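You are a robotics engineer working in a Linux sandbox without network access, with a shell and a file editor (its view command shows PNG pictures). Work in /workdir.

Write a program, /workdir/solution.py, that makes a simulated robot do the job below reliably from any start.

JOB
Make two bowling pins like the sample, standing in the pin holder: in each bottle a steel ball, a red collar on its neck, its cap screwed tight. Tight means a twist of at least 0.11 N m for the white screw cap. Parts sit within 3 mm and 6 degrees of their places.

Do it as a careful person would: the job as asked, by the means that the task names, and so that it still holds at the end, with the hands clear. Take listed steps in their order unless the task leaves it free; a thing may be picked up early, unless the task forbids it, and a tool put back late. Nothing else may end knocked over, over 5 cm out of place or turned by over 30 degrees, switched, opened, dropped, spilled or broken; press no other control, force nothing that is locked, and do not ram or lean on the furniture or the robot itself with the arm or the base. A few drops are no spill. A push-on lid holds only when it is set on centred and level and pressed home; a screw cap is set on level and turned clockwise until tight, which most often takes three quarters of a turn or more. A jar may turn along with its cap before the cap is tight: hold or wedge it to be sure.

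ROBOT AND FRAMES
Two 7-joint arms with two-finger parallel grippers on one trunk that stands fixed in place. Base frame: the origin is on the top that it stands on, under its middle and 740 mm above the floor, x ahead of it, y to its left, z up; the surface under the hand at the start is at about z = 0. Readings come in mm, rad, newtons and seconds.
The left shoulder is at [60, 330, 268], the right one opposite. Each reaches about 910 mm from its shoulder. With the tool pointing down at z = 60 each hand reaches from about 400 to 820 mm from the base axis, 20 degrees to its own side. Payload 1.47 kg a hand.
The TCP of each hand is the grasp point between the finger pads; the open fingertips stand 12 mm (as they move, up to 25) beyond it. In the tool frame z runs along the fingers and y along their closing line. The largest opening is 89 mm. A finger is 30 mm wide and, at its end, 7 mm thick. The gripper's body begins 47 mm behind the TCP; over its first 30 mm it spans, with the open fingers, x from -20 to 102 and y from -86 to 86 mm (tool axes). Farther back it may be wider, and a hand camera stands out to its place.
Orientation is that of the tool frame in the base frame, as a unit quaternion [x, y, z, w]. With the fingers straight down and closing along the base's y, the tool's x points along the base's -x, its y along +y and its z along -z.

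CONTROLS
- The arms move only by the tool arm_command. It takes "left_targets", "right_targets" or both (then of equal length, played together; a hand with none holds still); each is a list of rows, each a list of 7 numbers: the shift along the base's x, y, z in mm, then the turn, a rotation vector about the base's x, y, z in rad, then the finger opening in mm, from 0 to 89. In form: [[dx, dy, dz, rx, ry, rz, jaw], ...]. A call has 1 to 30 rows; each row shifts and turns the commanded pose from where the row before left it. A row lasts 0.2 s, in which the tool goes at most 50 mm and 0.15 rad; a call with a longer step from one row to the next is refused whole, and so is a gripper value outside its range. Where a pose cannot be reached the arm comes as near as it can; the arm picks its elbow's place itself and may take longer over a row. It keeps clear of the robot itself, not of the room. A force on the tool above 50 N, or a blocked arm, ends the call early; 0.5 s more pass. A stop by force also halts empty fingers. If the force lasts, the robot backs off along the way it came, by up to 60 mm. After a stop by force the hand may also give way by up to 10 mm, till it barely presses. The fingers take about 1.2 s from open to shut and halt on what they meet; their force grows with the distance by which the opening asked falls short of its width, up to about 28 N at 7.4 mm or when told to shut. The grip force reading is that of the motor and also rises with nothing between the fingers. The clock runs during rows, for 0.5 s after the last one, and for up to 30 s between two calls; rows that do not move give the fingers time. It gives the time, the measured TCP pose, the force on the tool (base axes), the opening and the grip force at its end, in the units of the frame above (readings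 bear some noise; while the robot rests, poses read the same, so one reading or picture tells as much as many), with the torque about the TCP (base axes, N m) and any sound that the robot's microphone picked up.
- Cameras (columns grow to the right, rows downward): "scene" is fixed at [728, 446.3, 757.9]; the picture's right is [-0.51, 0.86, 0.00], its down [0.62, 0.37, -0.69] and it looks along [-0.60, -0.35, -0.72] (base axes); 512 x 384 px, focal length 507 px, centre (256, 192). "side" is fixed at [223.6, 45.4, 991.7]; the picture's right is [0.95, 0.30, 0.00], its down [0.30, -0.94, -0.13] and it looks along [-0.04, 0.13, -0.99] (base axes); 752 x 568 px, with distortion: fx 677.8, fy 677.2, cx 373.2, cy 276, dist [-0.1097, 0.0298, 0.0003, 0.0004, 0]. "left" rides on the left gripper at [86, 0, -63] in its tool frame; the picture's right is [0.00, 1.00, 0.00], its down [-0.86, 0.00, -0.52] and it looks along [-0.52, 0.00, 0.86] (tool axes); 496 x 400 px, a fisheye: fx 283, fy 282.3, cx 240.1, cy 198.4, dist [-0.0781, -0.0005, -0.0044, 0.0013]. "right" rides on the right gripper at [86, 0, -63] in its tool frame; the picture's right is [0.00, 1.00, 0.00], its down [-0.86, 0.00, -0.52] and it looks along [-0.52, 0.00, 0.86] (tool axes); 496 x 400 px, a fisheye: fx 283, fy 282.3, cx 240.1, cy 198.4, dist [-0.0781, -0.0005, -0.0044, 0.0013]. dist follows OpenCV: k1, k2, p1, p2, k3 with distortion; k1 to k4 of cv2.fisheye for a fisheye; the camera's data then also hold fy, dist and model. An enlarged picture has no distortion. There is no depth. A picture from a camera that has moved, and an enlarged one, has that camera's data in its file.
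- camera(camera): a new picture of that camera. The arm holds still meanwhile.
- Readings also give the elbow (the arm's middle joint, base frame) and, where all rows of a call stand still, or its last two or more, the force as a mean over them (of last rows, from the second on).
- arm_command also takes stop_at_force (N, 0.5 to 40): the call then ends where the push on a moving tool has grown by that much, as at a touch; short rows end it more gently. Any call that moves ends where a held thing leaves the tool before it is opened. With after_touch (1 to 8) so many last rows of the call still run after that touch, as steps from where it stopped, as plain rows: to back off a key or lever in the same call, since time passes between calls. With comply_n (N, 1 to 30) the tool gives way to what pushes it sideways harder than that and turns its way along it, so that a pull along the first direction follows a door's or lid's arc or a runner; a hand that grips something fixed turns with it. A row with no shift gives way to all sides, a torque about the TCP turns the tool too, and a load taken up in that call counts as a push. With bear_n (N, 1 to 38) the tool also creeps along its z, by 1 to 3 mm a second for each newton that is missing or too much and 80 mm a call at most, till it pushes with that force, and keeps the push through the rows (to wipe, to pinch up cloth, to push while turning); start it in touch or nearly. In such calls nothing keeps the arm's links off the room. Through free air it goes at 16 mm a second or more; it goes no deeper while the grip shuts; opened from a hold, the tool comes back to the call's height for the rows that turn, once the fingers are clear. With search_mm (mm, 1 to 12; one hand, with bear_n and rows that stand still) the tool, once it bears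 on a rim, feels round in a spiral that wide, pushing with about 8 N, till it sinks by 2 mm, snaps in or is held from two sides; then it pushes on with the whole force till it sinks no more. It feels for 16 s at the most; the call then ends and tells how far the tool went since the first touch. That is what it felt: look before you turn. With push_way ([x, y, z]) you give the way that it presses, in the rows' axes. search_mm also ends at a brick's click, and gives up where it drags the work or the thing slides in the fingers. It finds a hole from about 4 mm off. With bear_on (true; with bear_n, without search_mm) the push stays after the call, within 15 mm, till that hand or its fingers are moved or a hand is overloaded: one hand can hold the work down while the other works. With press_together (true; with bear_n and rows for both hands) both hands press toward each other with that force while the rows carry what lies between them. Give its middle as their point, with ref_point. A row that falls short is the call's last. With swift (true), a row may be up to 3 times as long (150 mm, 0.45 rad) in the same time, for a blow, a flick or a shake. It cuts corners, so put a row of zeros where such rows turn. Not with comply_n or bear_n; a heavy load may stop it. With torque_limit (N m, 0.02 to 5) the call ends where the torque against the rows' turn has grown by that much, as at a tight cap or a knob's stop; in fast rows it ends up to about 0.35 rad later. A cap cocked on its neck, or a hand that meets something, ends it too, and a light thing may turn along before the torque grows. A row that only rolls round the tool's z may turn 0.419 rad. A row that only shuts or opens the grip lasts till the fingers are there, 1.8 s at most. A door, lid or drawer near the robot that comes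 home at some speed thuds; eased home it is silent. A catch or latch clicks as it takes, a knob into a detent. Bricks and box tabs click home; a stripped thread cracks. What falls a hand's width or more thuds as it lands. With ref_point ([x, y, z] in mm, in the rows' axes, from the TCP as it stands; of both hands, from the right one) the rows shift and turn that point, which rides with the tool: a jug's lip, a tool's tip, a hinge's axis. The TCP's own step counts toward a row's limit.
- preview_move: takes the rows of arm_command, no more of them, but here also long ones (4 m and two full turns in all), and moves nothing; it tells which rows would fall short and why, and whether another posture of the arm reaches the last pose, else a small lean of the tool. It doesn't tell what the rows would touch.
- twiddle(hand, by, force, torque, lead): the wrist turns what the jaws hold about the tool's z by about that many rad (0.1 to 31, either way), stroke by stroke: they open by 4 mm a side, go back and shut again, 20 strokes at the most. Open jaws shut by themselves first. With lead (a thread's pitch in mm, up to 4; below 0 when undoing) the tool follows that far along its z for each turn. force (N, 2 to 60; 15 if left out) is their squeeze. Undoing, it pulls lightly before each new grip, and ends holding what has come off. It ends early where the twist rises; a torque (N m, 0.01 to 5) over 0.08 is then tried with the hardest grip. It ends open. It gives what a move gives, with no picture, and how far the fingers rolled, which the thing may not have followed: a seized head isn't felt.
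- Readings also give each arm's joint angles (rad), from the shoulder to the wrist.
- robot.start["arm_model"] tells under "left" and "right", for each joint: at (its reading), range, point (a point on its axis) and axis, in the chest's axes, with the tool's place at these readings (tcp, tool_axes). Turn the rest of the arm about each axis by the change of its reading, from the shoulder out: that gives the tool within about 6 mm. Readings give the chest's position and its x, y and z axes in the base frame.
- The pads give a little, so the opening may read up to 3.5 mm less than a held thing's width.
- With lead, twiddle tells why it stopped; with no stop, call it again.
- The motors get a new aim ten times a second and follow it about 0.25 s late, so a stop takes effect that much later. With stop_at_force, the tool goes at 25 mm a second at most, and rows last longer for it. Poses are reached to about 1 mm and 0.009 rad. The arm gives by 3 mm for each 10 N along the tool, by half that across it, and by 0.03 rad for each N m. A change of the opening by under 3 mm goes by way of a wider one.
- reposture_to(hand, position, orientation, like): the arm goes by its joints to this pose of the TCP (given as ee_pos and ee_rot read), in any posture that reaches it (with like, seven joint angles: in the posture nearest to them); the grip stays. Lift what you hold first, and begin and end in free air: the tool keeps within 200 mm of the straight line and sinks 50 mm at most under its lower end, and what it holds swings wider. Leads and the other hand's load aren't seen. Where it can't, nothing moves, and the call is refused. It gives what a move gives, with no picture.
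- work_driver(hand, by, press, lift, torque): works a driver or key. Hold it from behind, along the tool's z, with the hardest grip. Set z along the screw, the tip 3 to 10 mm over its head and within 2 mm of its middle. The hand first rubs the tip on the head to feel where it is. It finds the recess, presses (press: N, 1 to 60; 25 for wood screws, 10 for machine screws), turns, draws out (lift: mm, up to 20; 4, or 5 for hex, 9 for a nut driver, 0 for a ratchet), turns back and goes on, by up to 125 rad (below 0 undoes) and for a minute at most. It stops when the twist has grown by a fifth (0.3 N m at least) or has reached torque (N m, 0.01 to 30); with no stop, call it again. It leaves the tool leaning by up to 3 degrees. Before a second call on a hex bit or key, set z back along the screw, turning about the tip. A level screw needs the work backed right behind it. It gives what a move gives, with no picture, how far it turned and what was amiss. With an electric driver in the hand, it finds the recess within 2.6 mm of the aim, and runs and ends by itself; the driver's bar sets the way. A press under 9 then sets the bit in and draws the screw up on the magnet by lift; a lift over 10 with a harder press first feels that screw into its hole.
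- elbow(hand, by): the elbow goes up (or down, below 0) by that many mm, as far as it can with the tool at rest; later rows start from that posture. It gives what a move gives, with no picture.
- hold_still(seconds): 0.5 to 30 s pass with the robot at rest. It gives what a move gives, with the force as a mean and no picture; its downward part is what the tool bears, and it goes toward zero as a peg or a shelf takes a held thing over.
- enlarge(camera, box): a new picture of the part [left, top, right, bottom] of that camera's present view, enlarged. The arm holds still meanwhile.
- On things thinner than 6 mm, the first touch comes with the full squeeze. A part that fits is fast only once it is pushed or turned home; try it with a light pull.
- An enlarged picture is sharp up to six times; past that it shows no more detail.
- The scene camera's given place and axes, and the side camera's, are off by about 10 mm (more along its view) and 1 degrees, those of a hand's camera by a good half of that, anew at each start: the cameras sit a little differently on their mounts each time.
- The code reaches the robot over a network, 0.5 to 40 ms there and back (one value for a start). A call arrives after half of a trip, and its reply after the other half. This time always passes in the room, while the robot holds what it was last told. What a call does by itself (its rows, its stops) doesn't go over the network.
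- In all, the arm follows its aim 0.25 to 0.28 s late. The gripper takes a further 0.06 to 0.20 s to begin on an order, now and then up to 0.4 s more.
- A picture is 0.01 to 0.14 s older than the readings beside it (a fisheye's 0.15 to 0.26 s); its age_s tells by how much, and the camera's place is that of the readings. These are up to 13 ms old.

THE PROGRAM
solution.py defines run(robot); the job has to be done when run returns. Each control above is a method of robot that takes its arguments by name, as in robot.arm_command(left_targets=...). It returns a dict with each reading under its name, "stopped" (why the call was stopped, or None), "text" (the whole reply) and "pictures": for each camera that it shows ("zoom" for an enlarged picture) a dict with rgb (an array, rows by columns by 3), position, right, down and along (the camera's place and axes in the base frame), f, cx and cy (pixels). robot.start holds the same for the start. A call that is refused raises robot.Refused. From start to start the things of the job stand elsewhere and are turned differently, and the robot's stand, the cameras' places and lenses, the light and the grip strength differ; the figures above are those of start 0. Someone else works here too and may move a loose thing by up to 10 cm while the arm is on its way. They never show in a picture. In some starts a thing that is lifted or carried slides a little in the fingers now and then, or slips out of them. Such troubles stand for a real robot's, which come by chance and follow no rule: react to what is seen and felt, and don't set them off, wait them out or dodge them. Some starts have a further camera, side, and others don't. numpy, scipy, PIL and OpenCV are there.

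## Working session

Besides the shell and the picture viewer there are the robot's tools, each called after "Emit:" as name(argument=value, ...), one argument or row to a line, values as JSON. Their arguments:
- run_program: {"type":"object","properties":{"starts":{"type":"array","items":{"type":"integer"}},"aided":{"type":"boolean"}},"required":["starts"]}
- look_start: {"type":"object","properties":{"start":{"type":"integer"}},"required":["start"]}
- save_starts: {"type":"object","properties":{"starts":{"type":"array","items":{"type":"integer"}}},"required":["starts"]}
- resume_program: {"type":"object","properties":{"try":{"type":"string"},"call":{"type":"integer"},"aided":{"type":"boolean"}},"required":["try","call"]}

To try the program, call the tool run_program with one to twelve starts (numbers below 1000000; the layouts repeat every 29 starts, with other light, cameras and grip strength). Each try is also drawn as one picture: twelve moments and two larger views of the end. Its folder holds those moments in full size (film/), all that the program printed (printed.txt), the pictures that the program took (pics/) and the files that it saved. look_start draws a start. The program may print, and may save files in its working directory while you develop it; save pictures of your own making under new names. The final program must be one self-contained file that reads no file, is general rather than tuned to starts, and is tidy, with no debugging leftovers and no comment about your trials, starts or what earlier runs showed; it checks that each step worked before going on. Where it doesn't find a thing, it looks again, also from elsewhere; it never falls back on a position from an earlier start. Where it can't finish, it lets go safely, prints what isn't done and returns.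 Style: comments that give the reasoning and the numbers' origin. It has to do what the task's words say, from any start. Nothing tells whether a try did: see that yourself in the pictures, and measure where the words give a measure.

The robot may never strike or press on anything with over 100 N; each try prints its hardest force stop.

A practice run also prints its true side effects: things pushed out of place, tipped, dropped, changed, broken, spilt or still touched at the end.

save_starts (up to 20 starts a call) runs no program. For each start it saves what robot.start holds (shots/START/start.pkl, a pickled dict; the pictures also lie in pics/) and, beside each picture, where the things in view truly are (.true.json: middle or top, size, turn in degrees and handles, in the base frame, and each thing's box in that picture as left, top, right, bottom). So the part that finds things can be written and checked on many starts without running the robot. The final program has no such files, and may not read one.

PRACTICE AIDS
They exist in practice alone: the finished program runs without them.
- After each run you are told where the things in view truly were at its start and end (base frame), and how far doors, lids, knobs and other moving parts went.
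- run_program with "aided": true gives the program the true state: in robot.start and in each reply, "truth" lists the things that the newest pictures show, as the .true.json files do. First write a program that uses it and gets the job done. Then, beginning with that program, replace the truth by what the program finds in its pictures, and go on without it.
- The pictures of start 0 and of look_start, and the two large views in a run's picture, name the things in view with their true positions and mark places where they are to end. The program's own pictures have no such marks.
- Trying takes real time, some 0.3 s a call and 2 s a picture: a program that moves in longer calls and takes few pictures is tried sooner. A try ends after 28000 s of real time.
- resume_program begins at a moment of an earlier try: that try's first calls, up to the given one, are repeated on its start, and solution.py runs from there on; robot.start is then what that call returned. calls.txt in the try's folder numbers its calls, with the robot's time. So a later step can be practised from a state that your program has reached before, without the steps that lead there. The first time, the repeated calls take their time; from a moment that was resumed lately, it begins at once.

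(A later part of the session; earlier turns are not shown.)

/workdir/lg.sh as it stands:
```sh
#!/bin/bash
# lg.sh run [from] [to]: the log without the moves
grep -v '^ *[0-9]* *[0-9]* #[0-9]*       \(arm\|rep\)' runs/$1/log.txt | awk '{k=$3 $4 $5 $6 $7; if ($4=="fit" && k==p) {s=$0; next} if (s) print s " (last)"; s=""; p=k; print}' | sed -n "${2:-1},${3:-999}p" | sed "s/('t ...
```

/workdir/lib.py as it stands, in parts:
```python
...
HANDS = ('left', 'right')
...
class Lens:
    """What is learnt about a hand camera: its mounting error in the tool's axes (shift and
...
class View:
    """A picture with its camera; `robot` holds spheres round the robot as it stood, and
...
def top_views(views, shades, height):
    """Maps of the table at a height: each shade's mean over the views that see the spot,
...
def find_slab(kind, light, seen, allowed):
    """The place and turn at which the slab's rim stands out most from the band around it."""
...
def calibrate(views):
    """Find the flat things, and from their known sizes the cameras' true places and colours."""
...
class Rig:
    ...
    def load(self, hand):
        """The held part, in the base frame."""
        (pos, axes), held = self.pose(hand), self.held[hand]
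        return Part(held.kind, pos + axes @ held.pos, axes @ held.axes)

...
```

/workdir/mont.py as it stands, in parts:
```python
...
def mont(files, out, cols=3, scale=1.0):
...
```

View /workdir/v/m.png

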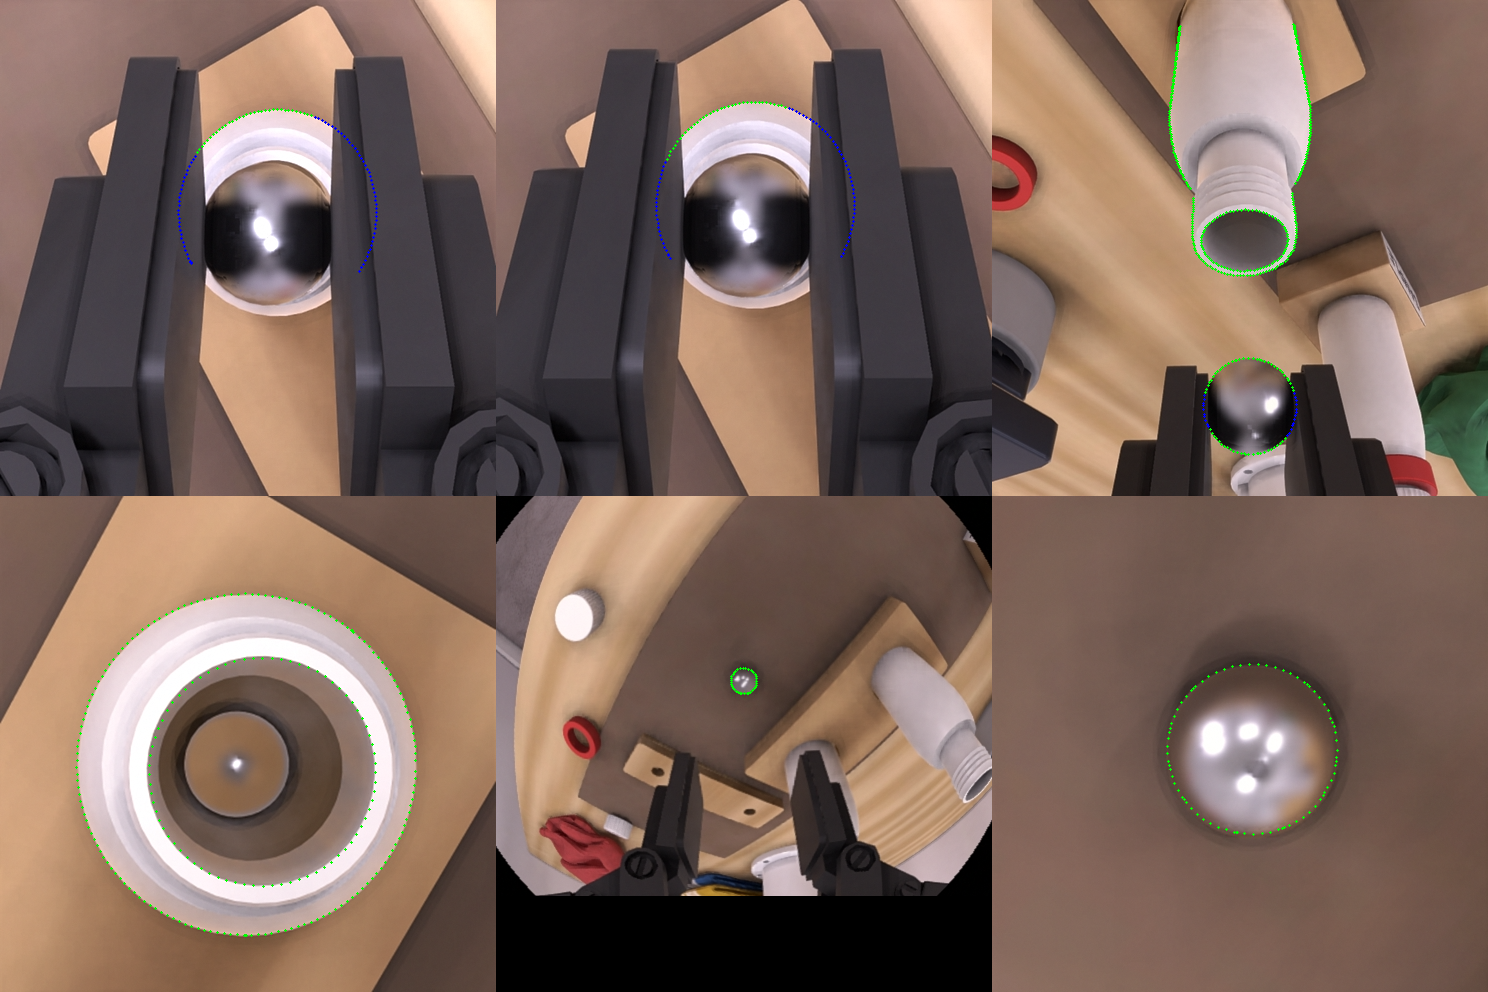

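```bash
cd /workdir; awk '/advance pin1:1/{f=1} f' runs/041_start122/log.txt | sed "s/('true', /(/; s/  */ /g" | cut -c1-170 | sed -n 1,24p; echo; W=200 ./lg.sh 041_start144 | grep -v "fit " | sed -n 14,60p
```

```text
 288 159 #92 advance pin1:1
 290 159 #92 take right lean 0 open 36 cost 0.0 ('ball', [296.0, 133.0, 14.0])
 292 163 #93 arm r 1 [194.2, 113.9, 173.2] F [-0.01, 0.27, -0.08] Tz 0.0 -0.01 w 36.0 q7 2.539 
 294 164 #94 rep r 0 [296.1, 133.6, 186.7] F [0.6, -0.8, 0.4] Tz -0.03 -0.02 w 36.0 q7 2.032 
 295 165 #95 rep r 0 [296.4, 133.6, 117.2] F [-0.2, -0.1, -0.5] Tz 0.03 0.01 w 36.0 q7 2.03 
 298 165 #96 fit measure<take v21 ball 0.69/36 [295.8 133.5 14. ] moved [-0.2 0.1 0. ] tilt 0.0 ([296.0, 133.0, 14.0], 0)
 300 165 #97 fit take<g v22 ball 0.86/78 [295.7 133.4 14. ] moved [-0.1 -0.1 0. ] tilt 0.0 ([296.0, 133.0, 14.0], 0)
 302 167 #99 arm r 3 [295.5, 133.2, 81.4] F [0.5, 0.5, -0.7] Tz 0.02 -0.01 w 36.0 q7 2.028 
 304 170 #100 arm r 12 {'stop_at_force': 6.0} [296.4, 134.2, 35.2] F [0.0, -0.7, 0.8] Tz -0.03 0.0 w 36.0 q7 2.025 
 305 171 #101 arm r 2 [295.4, 134.1, 33.2] F [-0.5, -0.3, -0.5] Tz 0.02 0.0 w 36.0 q7 2.026 
 306 172 #102 arm r 2 [295.5, 133.1, 30.7] F [-0.7, 0.0, -0.7] Tz -0.01 -0.03 w 36.0 q7 2.025 
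 308 173 #103 arm r 1 [295.6, 133.2, 31.2] F [0.09, 0.17, 0.74] Tz 0.0 0.0 w 15.6 q7 2.018 
 310 175 #104 arm r 5 {'stop_at_force': 15} [295.7, 132.1, 46.4] F [-0.5, 0.2, -0.5] Tz 0.0 -0.02 w 15.6 q7 2.018 
 312 176 #105 arm r 4 [294.7, 133.2, 117.1] F [-0.5, 0.2, -0.3] Tz 0.0 0.01 w 15.6 q7 2.026 
 312 176 #105 fit_in right pin1:1
 314 177 #106 rep r 0 [295.0, 133.2, 187.9] F [0.2, 0.0, 0.0] Tz -0.01 0.04 w 15.6 q7 2.032 
 315 178 #107 rep r 0 [220.6, 153.7, 180.8] F [0.5, 0.1, 0.0] Tz 0.01 0.0 w 15.6 q7 1.782 
 318 178 #108 fit aim<fit_in v23 ball 1.00/51 [221.5 153.7 169.2] moved [ 1. -0.1 5.1] tilt 0.2 ([221.0, 154.0, 168.0], 1)
 318 178 #108 fit locate<aim v23 bottle 1.00/367 [220.2 154.4 68.4] moved [0. 0.6 0.4] tilt 0.0 ([220.0, 154.0, 68.0], 0)
 320 180 #109 arm r 3 [217.9, 154.2, 151.9] F [0.0, -0.1, -0.3] Tz 0.01 0.01 w 15.6 q7 1.798 
 321 181 #110 arm r 2 [220.3, 155.0, 149.9] F [0.2, 0.6, -0.2] Tz -0.01 -0.03 w 15.6 q7 1.794 
 322 182 #111 arm r 2 [219.1, 154.1, 149.8] F [-0.4, 0.6, -1.1] Tz 0.0 -0.02 w 15.6 q7 1.796 
 325 184 #112 arm r 8 {'bear_n': 4.0} [219.6, 154.9, 149.1] F [-0.18, -0.66, 3.38] Tz 0.02 0.01 w 15.6 q7 1.796 
 328 186 #113 arm r 9 {'stop_at_force': 15} [219.6, 154.1, 178.6] F [0.4, 0.2, -1.1] Tz 0.02 0.03 w 15.6 q7 1.792 

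 261 159 #93 is_home pin-1:1 ball right
 266 160 #95 advance pin1:1
 269 160 #95 take left lean 15 open 36 cost 0.7 ('ball', [387.0, 407.0, 8.0])
 294 181 #107 fit_in left pin1:1
 317 195 #116 is_home pin1:1 ball left
 325 200 #119 advance pin-1:2
 328 200 #119 take right lean -15 open 57 cost 0.3 ('collar', [313.0, 333.0, 11.0])
 353 220 #129 LOST None 7.3
right_gripper_force: 1.3
right_joint angles: [1.272, 0.714, -0.014, 1.408, -0.206, 0.819, 0.761]
right_elbow: [127.7, -110.3, 453.5]
right joints allow a turn about the tool's z of: [2.793, -4.189]
chest position: [0.0, -0.1, 268.2]
chest axes: [[1.0, 0.0, 0.0], [0.0, 1.0, 0.0], [0.0, 0.0, 1.0]]
 353 220 #129 SETBACK in take the collar slipped out of the right hand
 353 220 #129 SETBACK in advance the collar slipped out of the right hand
 353 220 #129 clear_away
 360 228 #132 survey 1
 430 261 #153 found [('cap', [396.0, 581.0, 10.0], 0), ('cap', [72.0, 453.0, 10.0], 0), ('col', [299.0, 321.0, 11.0], 0), ('col', [357.0, 486.0, 11.0], 0)] [2, 2] [219.2 310.8 0. ]
 430 261 #153 advance pin-1:2
 432 261 #153 take right lean 0 open 57 cost 0.0 ('collar', [299.0, 321.0, 11.0])
 462 288 #164 fit_in right pin-1:2
 472 292 #167 hook right pin-1:2 
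 503 310 #180 is_home pin-1:2 collar right
 505 310 #181 advance pin1:2
 506 310 #181 take left lean -15 open 57 cost 0.3 ('collar', [357.0, 486.0, 11.0])
 530 330 #195 fit_in left pin1:2
 532 330 #196 REFUSED reposture_to it found no way there; nothing moved [ 1.7 -0.8 -1. 2.7 2.5 -1.4 0.2] from [-0.7 -0.1 0. 2.4 0.2 1. -2.6]
 537 334 #198 REFUSED reposture_to it found no way there; nothing moved [ 1.7 -0.8 -1. 2.7 2.5 -1.4 0.2] from [ 0.5 -0.4 -0.5 2.6 1.3 -0.2 -1.2]
 538 334 #199 REFUSED reposture_to it found no way there; nothing moved [ 1.9 -0.8 -1.3 2.4 2.3 -1.4 -0. ] from [ 0.5 -0.4 -0.5 2.6 1.3 -0.2 -1.2]
 538 334 #200 REFUSED reposture_to it found no way there; nothing moved [ 1.2 -0.6 -0.9 2.5 1.8 -0.8 -0.6] from [ 0.5 -0.4 -0.5 2.6 1.3 -0.2 -1.2]
 541 336 #202 REFUSED reposture_to it found no way there; nothing moved [ 1.7 -0.8 -1. 2.7 2.5 -1.4 0.2] from [ 1.2 -0.3 -1.2 2.3 1.1 -0.2 -1. ]
 541 336 #203 REFUSED reposture_to it found no way there; nothing moved [ 1.4 -0.5 -1.1 2.5 1.8 -0.8 -0.4] from [ 1.2 -0.3 -1.2 2.3 1.1 -0.2 -1. ]
 542 336 #204 REFUSED reposture_to it found no way there; nothing moved [ 1.9 -0.8 -1.3 2.4 2.3 -1.4 -0. ] from [ 1.2 -0.3 -1.2 2.3 1.1 -0.2 -1. ]
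 542 336 #205 REFUSED reposture_to it found no way there; nothing moved [ 1.5 -0.5 -1.3 2.3 1.7 -0.8 -0.5] from [ 1.2 -0.3 -1.2 2.3 1.1 -0.2 -1. ]
 543 336 #206 REFUSED reposture_to it found no way there; nothing moved [ 1.3 -1.1 -1. 2.6 2.5 -1.4 1.9] from [ 1.2 -0.3 -1.2 2.3 1.1 -0.2 -1. ]
 544 336 #207 REFUSED reposture_to it found no way there; nothing moved [ 1.2 -0.7 -1.1 2.4 1.8 -0.8 0.4] from [ 1.2 -0.3 -1.2 2.3 1.1 -0.2 -1. ]
 544 336 #208 REFUSED reposture_to it found no way there; nothing moved [ 1.6 -1.1 -1.3 2.3 2.4 -1.4 1.8] from [ 1.2 -0.3 -1.2 2.3 1.1 -0.2 -1. ]
 545 336 #209 REFUSED reposture_to it found no way there; nothing moved [ 1.4 -0.7 -1.2 2.3 1.7 -0.8 0.4] from [ 1.2 -0.3 -1.2 2.3 1.1 -0.2 -1. ]
 548 338 #211 REFUSED reposture_to it found no way there; nothing moved [ 1.3 -1.1 -1. 2.6 2.5 -1.4 1.9] from [ 0.8 0.3 -1.1 1.7 1.1 0.4 -0.7]
 549 338 #212 REFUSED reposture_to it found no way there; nothing moved [ 1. -0.4 -1.1 2.2 1.8 -0.5 0.6] from [ 0.8 0.3 -1.1 1.7 1.1 0.4 -0.7]
 550 338 #213 REFUSED reposture_to it found no way there; nothing moved [ 1.6 -1.1 -1.3 2.3 2.4 -1.4 1.8] from [ 0.8 0.3 -1.1 1.7 1.1 0.4 -0.7]
 550 338 #214 REFUSED reposture_to it found no way there; nothing moved [ 1.2 -0.4 -1.2 2. 1.7 -0.5 0.5] from [ 0.8 0.3 -1.1 1.7 1.1 0.4 -0.7]
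 551 338 #215 REFUSED reposture_to it found no way there; nothing moved [ 1.4 -1.5 -0.9 2.7 2.4 -1.5 2.6] from [ 0.8 0.3 -1.1 1.7 1.1 0.4 -0.7]
 551 338 #216 REFUSED reposture_to it found no way there; nothing moved [ 1.1 -0.6 -1. 2.2 1.7 -0.6 0.9] from [ 0.8 0.3 -1.1 1.7 1.1 0.4 -0.7]
 555 341 #218 REFUSED reposture_to it found no way there; nothing moved [ 1.4 -1.5 -0.9 2.7 2.4 -1.5 2.6] from [ 0.7 -0.3 -0.9 1.8 -0.1 0.5 0.1]
 556 341 #219 REFUSED reposture_to it found no way there; nothing moved [ 1.1 -0.9 -0.9 2.3 1.1 -0.5 1.4] from [ 0.7 -0.3 -0.9 1.8 -0.1 0.5 0.1]
```

```bash
cd /workdir; W=200 ./lg.sh 041_start144 | grep -v "fit \|REFUSED" | sed -n 32,80p; python3 - <<'E'
import pickle,glob,numpy as np
for r in sorted(glob.glob('runs/04[01]_*')+glob.glob('runs/039_*')):
    try: Q=pickle.load(open(r+'/readings.pkl','rb'))
    except Exception as e: continue
    m={h:np.array([q[h+'_joint angles'] for q in Q]) for h in ('left','right')}
    print(r[5:], *[(h[0], abs(m[h][:,4]).max().round(1), m[h][:,5].min().round(1), abs(m[h][:,2]).max().round(1)) for h in m], open(r+'/log.txt').read().count('REFUSED'))
E
```

```text
 430 261 #153 found [('cap', [396.0, 581.0, 10.0], 0), ('cap', [72.0, 453.0, 10.0], 0), ('col', [299.0, 321.0, 11.0], 0), ('col', [357.0, 486.0, 11.0], 0)] [2, 2] [219.2 310.8 0. ]
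 430 261 #153 advance pin-1:2
 432 261 #153 take right lean 0 open 57 cost 0.0 ('collar', [299.0, 321.0, 11.0])
 462 288 #164 fit_in right pin-1:2
 472 292 #167 hook right pin-1:2 
 503 310 #180 is_home pin-1:2 collar right
 505 310 #181 advance pin1:2
 506 310 #181 take left lean -15 open 57 cost 0.3 ('collar', [357.0, 486.0, 11.0])
 530 330 #195 fit_in left pin1:2
 563 345 #225 SETBACK in fit_in no free way for the left arm
 563 345 #225 SETBACK in advance no free way for the left arm
 563 345 #225 clear_away
 563 345 #225 set_aside left
 590 365 #233 survey -1
 655 402 #257 found [('cap', [396.0, 581.0, 10.0], 0), ('cap', [72.0, 453.0, 10.0], 0), ('col', [320.0, 133.0, 11.0], 0)] [3, 2] [218.9 311.1 0. ]
 655 402 #257 advance pin1:2
 657 402 #257 take left lean 0 open 57 cost 0.0 ('collar', [320.0, 133.0, 11.0])
 682 424 #266 fit_in left pin1:2
 715 436 #296 SETBACK in fit_in no free way for the left arm
 715 436 #296 SETBACK in advance no free way for the left arm
 715 436 #296 clear_away
 715 436 #296 set_aside left
 746 455 #304 survey 0
 806 487 #326 found [('cap', [396.0, 581.0, 10.0], 0), ('cap', [72.0, 453.0, 10.0], 0), ('col', [320.0, 132.0, 11.0], 0)] [3, 2] [218.9 310.7 0. ]
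 806 487 #326 advance pin1:2
 808 487 #326 take left lean 0 open 57 cost 0.0 ('collar', [320.0, 132.0, 11.0])
 834 509 #336 fit_in left pin1:2
 861 520 #366 SETBACK in fit_in no free way for the left arm
 861 520 #366 SETBACK in advance no free way for the left arm
 861 520 #366 clear_away
 861 520 #366 set_aside left
 886 538 #374 survey 1
 953 573 #395 found [('cap', [396.0, 580.0, 10.0], 0), ('cap', [72.0, 453.0, 10.0], 0), ('col', [320.0, 132.0, 11.0], 0)] [3, 2] [219.2 310.8 0. ]
 953 573 #395 advance pin1:2
 955 573 #395 take left lean -15 open 57 cost 0.3 ('collar', [320.0, 132.0, 11.0])
 984 601 #405 fit_in left pin1:2
1023 617 #437 SETBACK in fit_in no free way for the left arm
1023 617 #437 SETBACK in advance no free way for the left arm
1023 617 #437 clear_away
1023 617 #437 set_aside left
1053 637 #447 survey -1
1114 668 #470 found [('cap', [396.0, 581.0, 10.0], 0), ('cap', [72.0, 453.0, 10.0], 0), ('col', [320.0, 134.0, 11.0], 0)] [3, 2] [219. 311. 0.]
1114 668 #470 advance pin-1:3
1118 668 #470 take left lean 30 open 51 cost 1.6 ('cap', [72.0, 453.0, 10.0])
1145 695 #479 fit_in left pin-1:3
1156 700 #482 hook left pin-1:3 
1183 715 #493 is_home pin-1:3 cap left
1185 715 #494 advance pin-1:4
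1185 715 #494 tighten pin-1:4
039_start41 ('l', np.float64(0.8), np.float64(0.7), np.float64(2.8)) ('r', np.float64(0.4), np.float64(0.3), np.float64(0.7)) 2
039_start49 ('l', np.float64(0.7), np.float64(0.6), np.float64(1.9)) ('r', np.float64(0.6), np.float64(0.5), np.float64(1.2)) 0
039_start55 ('l', np.float64(0.7), np.float64(0.4), np.float64(1.9)) ('r', np.float64(1.1), np.float64(0.4), np.float64(0.5)) 1
039_start57 ('l', np.float64(0.8), np.float64(0.4), np.float64(2.8)) ('r', np.float64(0.4), np.float64(0.6), np.float64(0.3)) 2
040_start107 ('l', np.float64(0.7), np.float64(0.6), np.float64(1.9)) ('r', np.float64(0.8), np.float64(0.3), np.float64(0.4)) 1
040_start108 ('l', np.float64(0.7), np.float64(0.4), np.float64(2.0)) ('r', np.float64(0.9), np.float64(0.6), np.float64(0.5)) 0
040_start112 ('l', np.float64(0.7), np.float64(0.5), np.float64(1.9)) ('r', np.float64(0.8), np.float64(0.3), np.float64(0.2)) 0
040_start87 ('l', np.float64(0.7), np.float64(0.4), np.float64(1.9)) ('r', np.float64(0.9), np.float64(0.5), np.float64(0.4)) 0
040_start88 ('l', np.float64(0.7), np.float64(0.7), np.float64(2.0)) ('r', np.float64(0.9), np.float64(0.4), np.float64(0.3)) 0
040_start90 ('l', np.float64(0.7), np.float64(0.4), np.float64(2.0)) ('r', np.float64(0.8), np.float64(0.5), np.float64(0.3)) 0
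040_start92 ('l', np.float64(0.7), np.float64(0.2), np.float64(1.9)) ('r', np.float64(0.9), np.float64(0.5), np.float64(0.4)) 0
040_start94 ('l', np.float64(0.7), np.float64(0.4), np.float64(1.9)) ('r', np.float64(0.9), np.float64(0.4), np.float64(0.3)) 0
040_start95 ('l', np.float64(0.7), np.float64(0.5), np.float64(2.0)) ('r', np.float64(0.9), np.float64(0.6), np.float64(0.3)) 1
040_start98 ('l', np.float64(1.0), np.float64(0.4), np.float64(2.1)) ('r', np.float64(1.0), np.float64(0.3), np.float64(0.4)) 1
041_start120 ('l', np.float64(0.7), np.float64(0.4), np.float64(2.0)) ('r', np.float64(0.9), np.float64(0.1), np.float64(0.4)) 0
041_start122 ('l', np.float64(0.7), np.float64(1.0), np.float64(1.9)) ('r', np.float64(0.3), np.float64(0.6), np.float64(0.2)) 0
041_start125 ('l', np.float64(0.7), np.float64(0.6), np.float64(1.9)) ('r', np.float64(0.3), np.float64(0.4), np.float64(0.4)) 0
041_start126 ('l', np.float64(0.7), np.float64(0.4), np.float64(1.9)) ('r', np.float64(0.9), np.float64(0.3), np.float64(0.4)) 0
041_start128 ('l', np.float64(0.7), np.float64(1.0), np.float64(1.9)) ('r', np.float64(0.3), np.float64(0.4), np.float64(0.6)) 0
041_start129 ('l', np.float64(0.9), np.float64(0.6), np.float64(2.0)) ('r', np.float64(1.0), np.float64(0.4), np.float64(0.3)) 0
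041_start130 ('l', np.float64(0.9), np.float64(0.4), np.float64(2.0)) ('r', np.float64(0.2), np.float64(0.7), np.float64(0.4)) 0
041_start131 ('l', np.float64(0.7), np.float64(0.4), np.float64(2.0)) ('r', np.float64(0.6), np.float64(0.4), np.float64(0.3)) 0
041_start132 ('l', np.float64(0.7), np.float64(0.4), np.float64(1.9)) ('r', np.float64(0.9), np.float64(0.5), np.float64(0.3)) 0
041_start133 ('l', np.float64(0.7), np.float64(1.0), np.float64(1.9)) ('r', np.float64(0.6), np.float64(0.9), np.float64(1.2)) 0
041_start135 ('l', np.float64(0.7), np.float64(0.4), np.float64(2.0)) ('r', np.float64(1.1), np.float64(0.2), np.float64(0.3)) 0
041_start144 ('l', np.float64(1.6), np.float64(-0.4), np.float64(1.9)) ('r', np.float64(0.6), np.float64(0.3), np.float64(1.2)) 97
```

```bash
cd /workdir; cat dry.py fake.py dryall.sh; cat t29.py sv.py pv.py | head -80
```

```text
# kinematic dry run with ideal perception
from fake import *; import lib, copy
lib.time.sleep=lambda s:None
class Bot:
    class Refused(Exception): pass
    def __init__(s,start):
        s.start=start; s.q={h:np.array(start[h+'_joint angles']) for h in HANDS}; s.w={h:88. for h in HANDS}; s.size=0; s.turned=0; s.n={'rep':0,'arm':0,'pic':0}; s.job=None; s.minrow=np.full(3,99.)
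    def reply(s,stopped=None):
        r={'stopped':stopped,'t':0,'text':''}
        for h in HANDS:
            p,A=tool_pose(h,s.q[h]); tq=max(0,s.turned-9.2)*0.55*(1 if p[2]>100 else -1)
            r.update({h+'_ee_pos':p.tolist(),h+'_ee_rot':Rotation.from_matrix(A).as_quat().tolist(),h+'_joint angles':s.q[h].tolist(),h+'_gripper_width':s.w[h],h+'_force':[0,0,0],h+'_ft_torque':[0,0,tq]})
        return r
    def reposture_to(s,hand,position,orientation,like): s.q[hand]=np.array(like); s.n['rep']+=1; return s.reply()
    def arm_command(s,left_targets=None,right_targets=None,ref_point=None,bear_n=None,torque_limit=None,**k):
        h='left' if left_targets else 'right'; rows=np.array(left_targets or right_targets); p,A=tool_pose(h,s.q[h]); s.n['arm']+=1
        assert len(rows)<=30 and np.linalg.norm(rows[:,:3],axis=1).max()<=50 and np.linalg.norm(rows[:,3:6],axis=1).max()<=0.15 and 0<=rows[0,6]<=89,rows
        ref=np.array(ref_point or [0,0,0.]); stop=None
        if bear_n and not abs(rows[:,5]).any() and s.job.rig.held[h]:
            L=s.job.rig.load(h); onpin=any(flat_gap(L.pos,x.place)<5 for x in s.job.table.pins); rows[0,2]=(HOME[L.kind] if onpin else 6+HALF_HEIGHT[L.kind])-L.pos[2]
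        for r in rows:
            R=Rotation.from_rotvec(r[3:6]).as_matrix(); p=p+ref+r[:3]-R@ref; ref=R@ref; A=R@A
            q=nearest_posture(h,p,A,s.q[h])
            if q is None: print('   short',h,p); break
            s.q[h]=q
            if ref_point and r[5]:
                s.turned-=r[5]
                if torque_limit and s.turned>9.4: stop='torque'; break
        s.w[h]=rows[-1,6] or s.size
        return s.reply(stop)
    def preview_move(s,**k): return {'stopped':None,'text':''}
    def camera(s,camera): s.n['pic']+=1; return {'pictures':{camera:s.start['pictures'][camera]}}
    def enlarge(s,camera,box):
        s.n['pic']+=1
        if not(0<=box[0]<box[2]<=496 and 0<=box[1]<box[3]<=400): print('box',box)
        return {'pictures':{'zoom':s.start['pictures'][camera]}}
lib.fit=lambda *a:(0.9,100)
_clasp=Job.clasp
def clasp(self,hand,kind): self.rig.robot.size=2*RADIUS[kind]-0.3; _clasp(self,hand,kind)
Job.clasp=clasp
Job.inspect=lambda self,view,pin,kind: Part(kind,pin.place+(TIGHT_CAP_HEIGHT if self.rig.robot.turned>9 else HOME[kind])*UP)
_hb=Job.holds_ball
Job.holds_ball=lambda self,pin: (_hb(self,pin),True)[1]
_t=Job.tighten
def tighten(self,pin): self.rig.robot.turned=0; _t(self,pin); self.rig.robot.turned=0
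Job.tighten=tighten
_aside=Job.set_aside
def aside(self,h): print('   aside',self.rig.held[h].kind); _aside(self,h)
Job.set_aside=aside
_init=Job.__init__
def init(self,robot): _init(self,robot); robot.job=self
Job.__init__=init
for s in map(int,sys.argv[1:]):
    t,rig=world(s); t0=time.time()
    def update(self,views):
        if not self.slabs: self.slabs,self.sample,self.loose,self.domes=t.slabs,t.sample,t.loose,t.domes
        for pin in self.pins: pin.place=self.hole(pin)
        self.known=True
    Table.update=update
    b=Bot(rig.robot.start); print(s,end=': '); run(b); print('    ',b.n,'%.0fs'%(time.time()-t0),flush=True)
from ds import *; import json
def truth_of(s):
    T={}
    for f in glob.glob(f'/workdir/shots/{s}/**/*.true.json',recursive=True):
        d=json.load(open(f))
        for t in (d if isinstance(d,list) else d.get('things',[])): T[(t['name'],tuple(t['centre']))]=t
    return list(T.values())
DOMES=None
def world(s):
    global DOMES
    if DOMES is None:
        if not os.path.exists('/workdir/domes.pkl'):
            views,_,_=load('/workdir/runs/025_start8/survey.pkl'); t=Table(); t.slabs=list(calibrate(views)); t.find_parts(views); pickle.dump(t.domes-[*t.slabs[0].pos,0],open('/workdir/domes.pkl','wb'))
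        DOMES=pickle.load(open('/workdir/domes.pkl','rb'))
    T=truth_of(s); t=Table(); h=np.array([x for x in T if kind(x)=='holder'][0]['centre'])*[1,1,0]; b=h+[40,0,0]; A=rot_z(np.pi/2)
    t.slabs=[Slab('board',b,A),Slab('holder',h,A),Slab('strip',b+[0,125,0])]; t.sample=Part('bottle',b+[-60,-205,86]); t.domes=DOMES+[*b,0]
    for x in sorted(T,key=lambda x:kind(x)=='ball'):
        k=kind(x)
        if k not in PROFILES: continue
        p=Part(k,x['centre'])
        if k=='bottle' and x['tilt']>45: p.axes=tilted(np.radians(x['yaw']-90),np.pi/2)
        elif k!='ball' and x['tilt']:
            d=(p.pos-b)[:2]; az=(0 if d[0]>0 else np.pi) if abs(abs(d[0])-100)<abs(abs(d[1])-250) else np.sign(d[1])*np.pi/2
            p.axes=tilted(az,np.radians(x['tilt']))
        t.rest(p); t.loose.append(p)
    class R: start=pickle.load(open(f'/workdir/shots/{s}/start.pkl','rb'))
    return t,Rig(R,t)
(OMP_NUM_THREADS=1 python3 dry.py ${1:-$(seq 0 2 28)} > /tmp/d0.txt 2>&1 &  OMP_NUM_THREADS=1 python3 dry.py ${2:-$(seq 1 2 28)} > /tmp/d1.txt 2>&1; wait); cat /tmp/d0.txt /tmp/d1.txt | tr '\n' ' ' | sed "s/Both pins are made./ok/g; s/'//g; s/  */ /g; s/{rep: //g; s/, arm: /+/g; s/, pic: [0-9]*}//g" | cut -c1-1200
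from sv import *
import lib
log=[]
pk=lib.peaks
def peaks2(score,least,apart,most=6):
    r=pk(score,least*float(os.environ.get('LOW',1)),apart,most)
    for i in r: log.append(['peak',GRID[i],float(score[i]),least])
    return r
lib.peaks=peaks2
ms=Table.measure
def m2(self,views,part,reaches):
    at=part.pos.copy(); s=ms(self,views,part,reaches); log.append(['fit',at,s,part]); return s
Table.measure=m2
for run,views,T,truth in allsurveys(sys.argv[1] if len(sys.argv)>1 else ''):
    log.clear(); T.find_parts(views); out=[]
    def sc(e): 
        c=[p for p in log[:log.index(e)] if p[0]=='peak']
        return min(c[::-1],key=lambda p:round(flat_gap(p[1],e[1]),1) if e[3].tilt<0.8 else round(abs(flat_gap(p[1],e[1])-8),1))[2]
    log[:]=[tuple(e) for e in log]
    fits=[(i,e) for i,e in enumerate(log) if e[0]=='fit']
    for i,e in fits:
        p=e[3]; c=[q for q in log[:i] if q[0]=='peak'][::-1]
        s=min(c,key=lambda q:round(abs(flat_gap(q[1],e[1])-(8 if p.tilt>0.8 else 0)),1))[2]
        true=any(kind(t)==p.kind and np.linalg.norm(p.pos-t['centre'])<7 for t in truth); kept=p in T.loose
        tag='' if true and kept else 'FALSE ' if kept else 'lost ' if true else 'no '
        if tag in('FALSE ',) or (true and kept and (s<{'ball':0.8,'collar':0.45}.get(p.kind,0.62) or (p.kind!='ball' and e[2]<0.65))) or (tag=='no ' and (e[2]>0.45 if p.kind!='ball' else s>0.62)):
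            out.append('%s%s%s %s %.2f/%.2f'%(tag,p.kind,'_' if p.tilt>0.8 else '',p.pos.round().astype(int).tolist(),s,e[2]))
    for t in truth:
        if not any(kind(t)==p.kind and np.linalg.norm(p.pos-t['centre'])<7 for p in T.loose): out.append('MISSED %s %s'%(kind(t),t['centre']))
    print(run,len(truth),len(T.loose),'; '.join(out),flush=True)
# all first surveys, calibrated and cached
from pv import *
import vz
def layout_truth(L):
    T={}
    for s in glob.glob('/workdir/shots/*'):
        if int(s.split('/')[-1])%29==L:
            for f in glob.glob(s+'/pics/*.true.json'):
                for t in json.load(open(f))['things']:
                    if kind(t) in RADIUS: T[(kind(t),)+tuple(np.round(np.array(t['centre'])/8))]=t
    out=[]
    for t in T.values():
        if not any(kind(o)==kind(t) and np.linalg.norm(np.subtract(o['centre'],t['centre']))<9 for o in out): out.append(t)
    return out
def rawviews(run):
    p='/workdir/runs/'+run
    if os.path.exists(p+'/survey.pkl'): v,_,l=load(p+'/survey.pkl'); return v[:8],l
    if os.path.exists(p+'/views/008.pkl'):
        lens={h:Lens() for h in HANDS}; ds=[pickle.load(open(p+'/views/%03d.pkl'%n,'rb')) for n in range(1,9)]
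        return [View(d['pic'],lens[d['hand']],d['robot'],d['tool'][1]) for d in ds if d['pic'].get('model')=='fisheye'],lens
    return surveyviews(run)
def allsurveys(pat=''):
    cf='/workdir/svc.pkl'; C=pickle.load(open(cf,'rb')) if os.path.exists(cf) else {}; seen=set()
    for p in sorted(glob.glob('/workdir/runs/*'),reverse=True):
        run=p.split('/')[-1]; n=int(run.split('start')[1])
        if int(run[:3])<18 or n in seen or len(glob.glob(p+'/pics/0[012]*_right.png'))<5 or not re.search(pat,run): continue
        views,lens=rawviews(run)
        if len(views)<7: continue
        seen.add(n)
        if run not in C:
            try: sl=calibrate(views)
            except Setback as e: print(run,e); continue
            C[run]=[(s.kind,s.pos,s.axes) for s in sl],{h:(l.fix,l.wood) for h,l in lens.items()}; pickle.dump(C,open(cf,'wb'))
        for h in HANDS: lens[h].fix,lens[h].wood=C[run][1][h]
        for v in views: v.correct(); v.nearest,v.shades=None,{}
        T=Table(); T.slabs=[Slab(*s) for s in C[run][0]]
        yield run,views,T,layout_truth(n%29)
# views from a run's pics folder (robot mask: own gripper, post, columns)
import json
from ds import *; import mont
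CAM=Rotation.from_matrix(np.array([[0,1,0],[-0.8567,0,-0.5157],[-0.5157,0,0.8567]]).T).as_matrix()
def picview(path,lens):
    d=json.load(open(path.replace('.png','.json'))); d['rgb']=cv2.imread(path)[...,::-1].copy()
    ax=Rotation.from_matrix(np.array([d['right'],d['down'],d['along']]).T).as_matrix()@CAM.T
    pos=np.array(d['position'])-ax@CAMERA_AT; g=gripper_spheres(89)
    cols=[np.c_[LINKS[0][:9,:3]*[1,0,1]+SHOULDER[h],LINKS[0][:9,3]] for h in HANDS]
    return View(d,lens,np.vstack([POST,np.c_[g[:,:3]@ax.T+pos,g[:,3]]]+cols),ax)
def surveyviews(run,k=0,lens=None):
    lens=lens or {h:Lens() for h in HANDS}
    fs=[f for f in sorted(glob.glob(f'/workdir/runs/{run}/pics/*.png')) if re.search(r'_(left|right)\.png',f) and '/000' not in f]
```

```bash
cd /workdir; cat > /tmp/c.py <<'E'
from sv import *
import lib
run='041_start133'
print(len(glob.glob(f'runs/{run}/views/*')))
lens={h:Lens() for h in HANDS}; ds=[pickle.load(open(f'runs/{run}/views/%03d.pkl'%n,'rb')) for n in range(1,11)]
views=[View(d['pic'],lens[d['hand']],d['robot'],d['tool'][1]) for d in ds]
print([d['hand'] for d in ds])
(light,), seen = top_views(views, ['log light'], 6.0)
board = find_slab('board', light, seen, seen > 3); print(board.pos, np.degrees(np.arctan2(board.axes[1,0],board.axes[0,0])))
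print([ (t['name'],t['centre']) for t in ds[1]['truth'] if 'holder' in t['name']])
f=lib.fit
def g(*a,**k):
    r=f(*a,**k); print(r,[ (t.kind,t.pos.round()) for t in a[1]],[l.fix.round(3) for l in lens.values()]); return r
lib.fit=g
try: lib.calibrate(views)
except Setback as e: print(e)
im=np.clip((light-np.percentile(light[seen>2],2))/np.ptp(np.percentile(light[seen>2],[2,98]))*255,0,255).astype(np.uint8)
mont.mont([v.rgb[...,::-1] for v in views[:8]]+[np.dstack([im]*3)],'/workdir/v/m.png',3)
E
PYTHONPATH=. python3 /tmp/c.py
```

```text
Traceback (most recent call last):
  File "/tmp/c.py", line 1, in <module>
    from sv import *
  File "/workdir/sv.py", line 2, in <module>
    from pv import *
  File "/workdir/pv.py", line 3, in <module>
    from ds import *; import mont
    ^^^^^^^^^^^^^^^^
  File "/workdir/ds.py", line 2, in <module>
    from lib import *
  File "/workdir/lib.py", line 12, in <module>
    import cv2
ModuleNotFoundError: No module named 'cv2'
```

View /workdir/v/m.png

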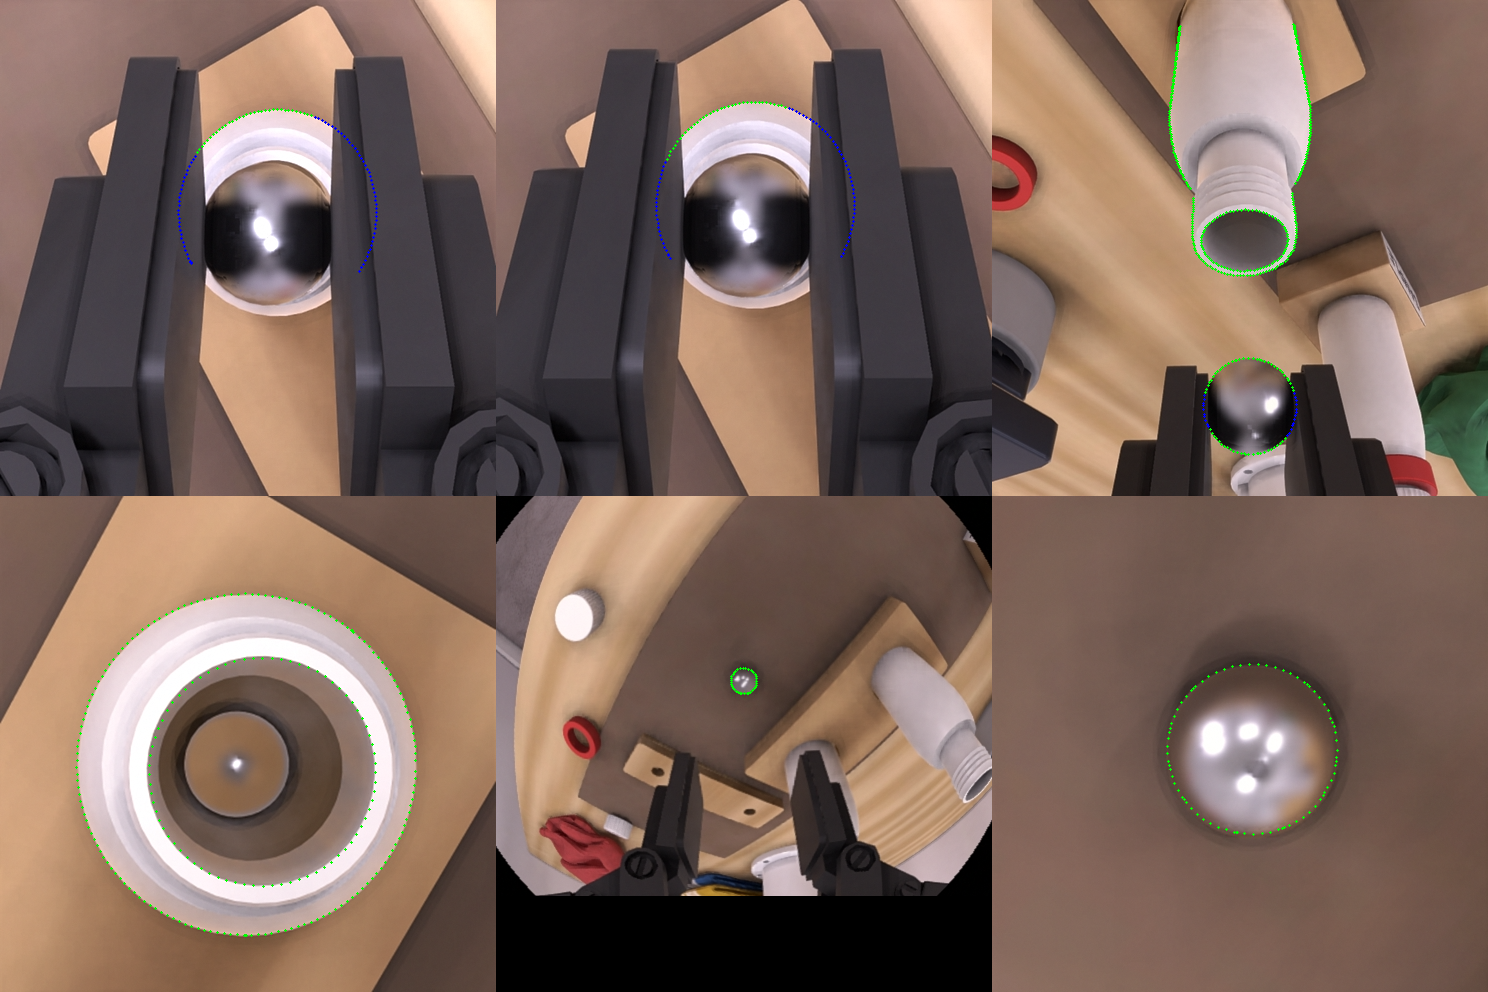

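```bash
cd /workdir; echo $PYTHONPATH; PYTHONPATH=.:$PYTHONPATH python3 /tmp/c.py
```

```text
60
['right', 'right', 'right', 'right', 'right', 'left', 'left', 'left', 'left', 'left']
[260. 165.   0.] 90.0
[('pin holder', [220.0, 160.0, 15.0])]
(0.45772787318361957, 1514) [('board', array([259., 161.,   0.]))] [array([-7.09,  0.72,  8.49, -0.01,  0.01,  0.01]), array([-0.92,  2.39,  7.02,  0.01, -0.  , -0.01])]
(0.46321525885558584, 4037) [('board', array([259., 161.,   0.])), ('holder', array([219., 160.,   0.])), ('strip', array([259., 286.,   0.]))] [array([-7.64,  0.58,  8.68, -0.  ,  0.01,  0.01]), array([-2.45, -1.73,  6.61,  0.  , -0.  , -0.02])]
the work board and the holder were not found
```

View /workdir/v/m.png

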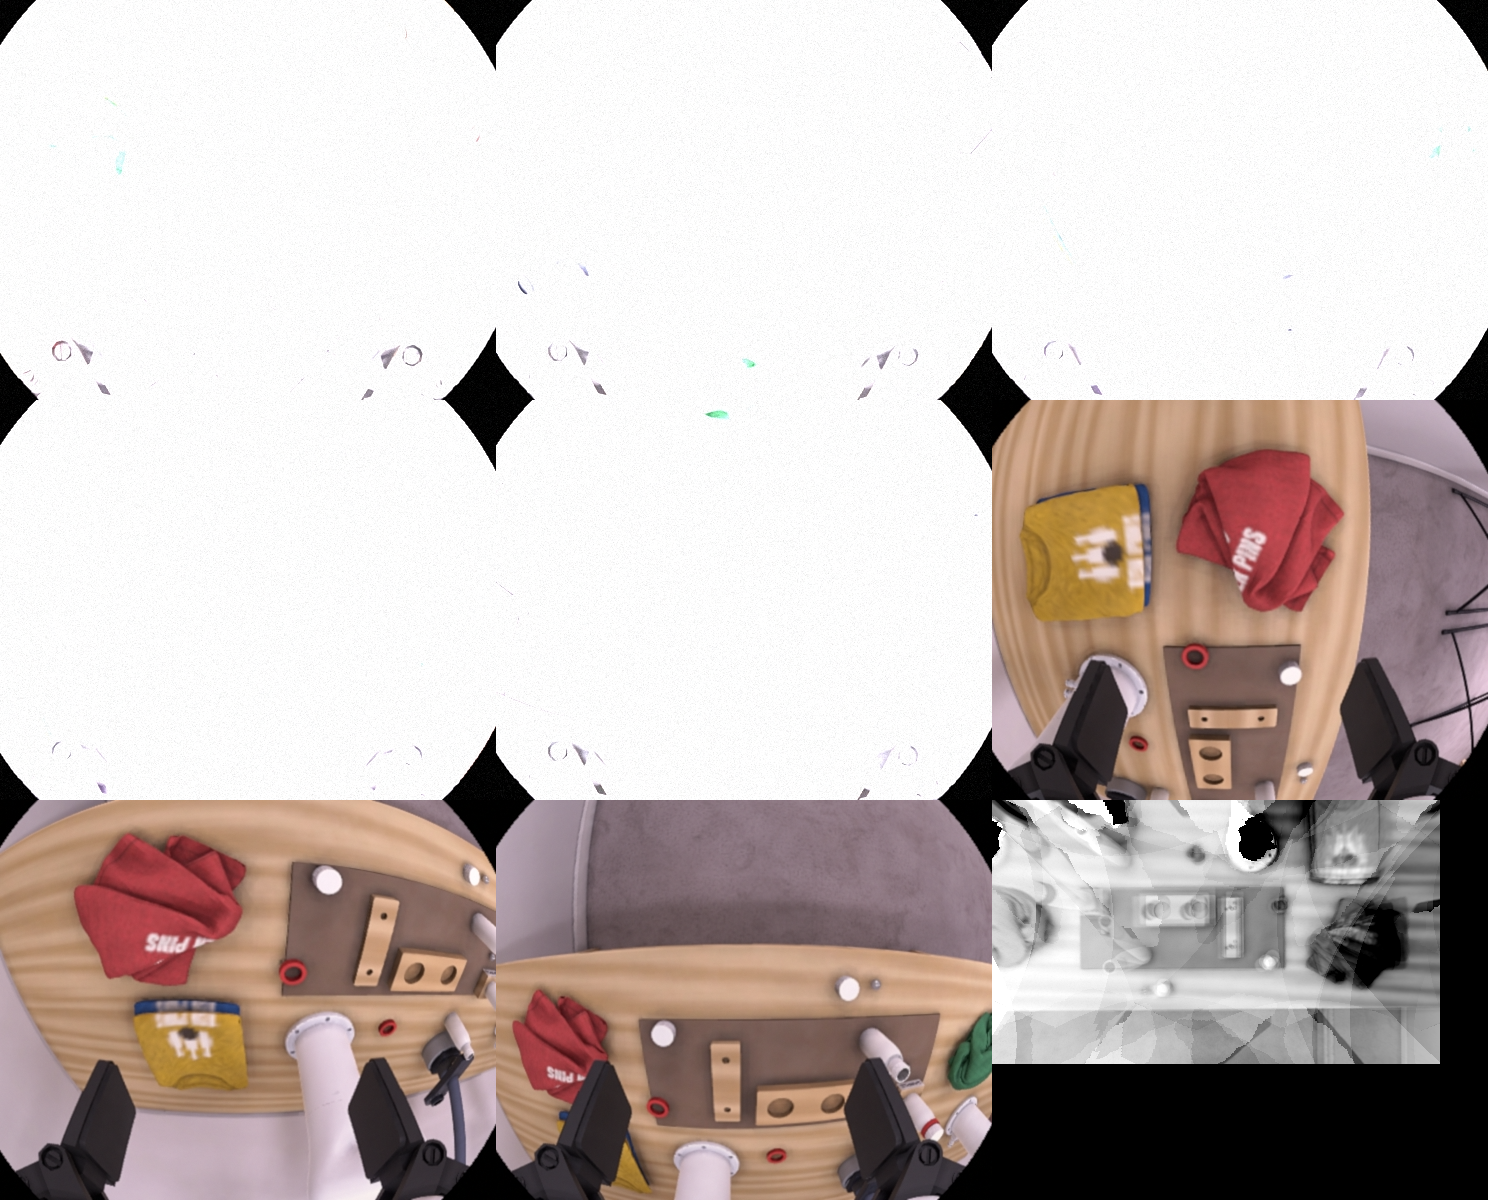

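```bash
cd /workdir; ls runs/041_start133/pics | head -8; python3 - <<'E'
import glob,cv2,numpy as np,mont,json
fs=sorted(glob.glob('runs/041_start133/pics/*_right.png'))
print([(f[-13:-10],int(np.median(cv2.imread(f)))) for f in fs])
print(open('runs/041_start133/pics/000_right.json').read()[:600])
mont.mont([cv2.imread(f) for f in sorted(glob.glob('runs/041_start133/pics/000_*.png'))],'v/m.png',4)
out=[]
for r in sorted(glob.glob('runs/*/pics/000_right.png')+glob.glob('shots/*/pics/000_right.png')):
    m=[int(np.median(cv2.imread(r.replace('right',h)))) for h in ('left','right')]
    if max(m)>175 or min(m)<70: out.append((r.split('/')[1],m))
print(out)
E
```

```text
000_left.json
000_left.png
000_right.json
000_right.png
000_scene.json
000_scene.png
000_side.json
000_side.png
[('000', 255), ('003', 255), ('006', 255), ('008', 255), ('011', 255), ('013', 255), ('032', 255), ('035', 255), ('037', 255), ('039', 255), ('042', 255), ('059', 255), ('062', 255), ('064', 255), ('066', 255), ('069', 255), ('089', 255), ('091', 255), ('094', 255), ('096', 255), ('098', 255), ('118', 255), ('120', 255), ('122', 255), ('125', 255), ('127', 255), ('144', 255), ('146', 255), ('148', 255), ('150', 255), ('153', 255)]
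{"position": [430.1, 43.2, 321.8], "right": [-0.0007, 1.0, -0.0011], "down": [0.856, 0.0012, 0.517], "along": [0.517, -0.0006, -0.856], "f": 283.0, "cx": 240.1, "cy": 198.4, "fy": 282.3, "dist": [-0.0781, -0.0005, -0.0044, 0.0013], "model": "fisheye", "age_s": 0.184}
[('041_start133', [150, 255])]
```

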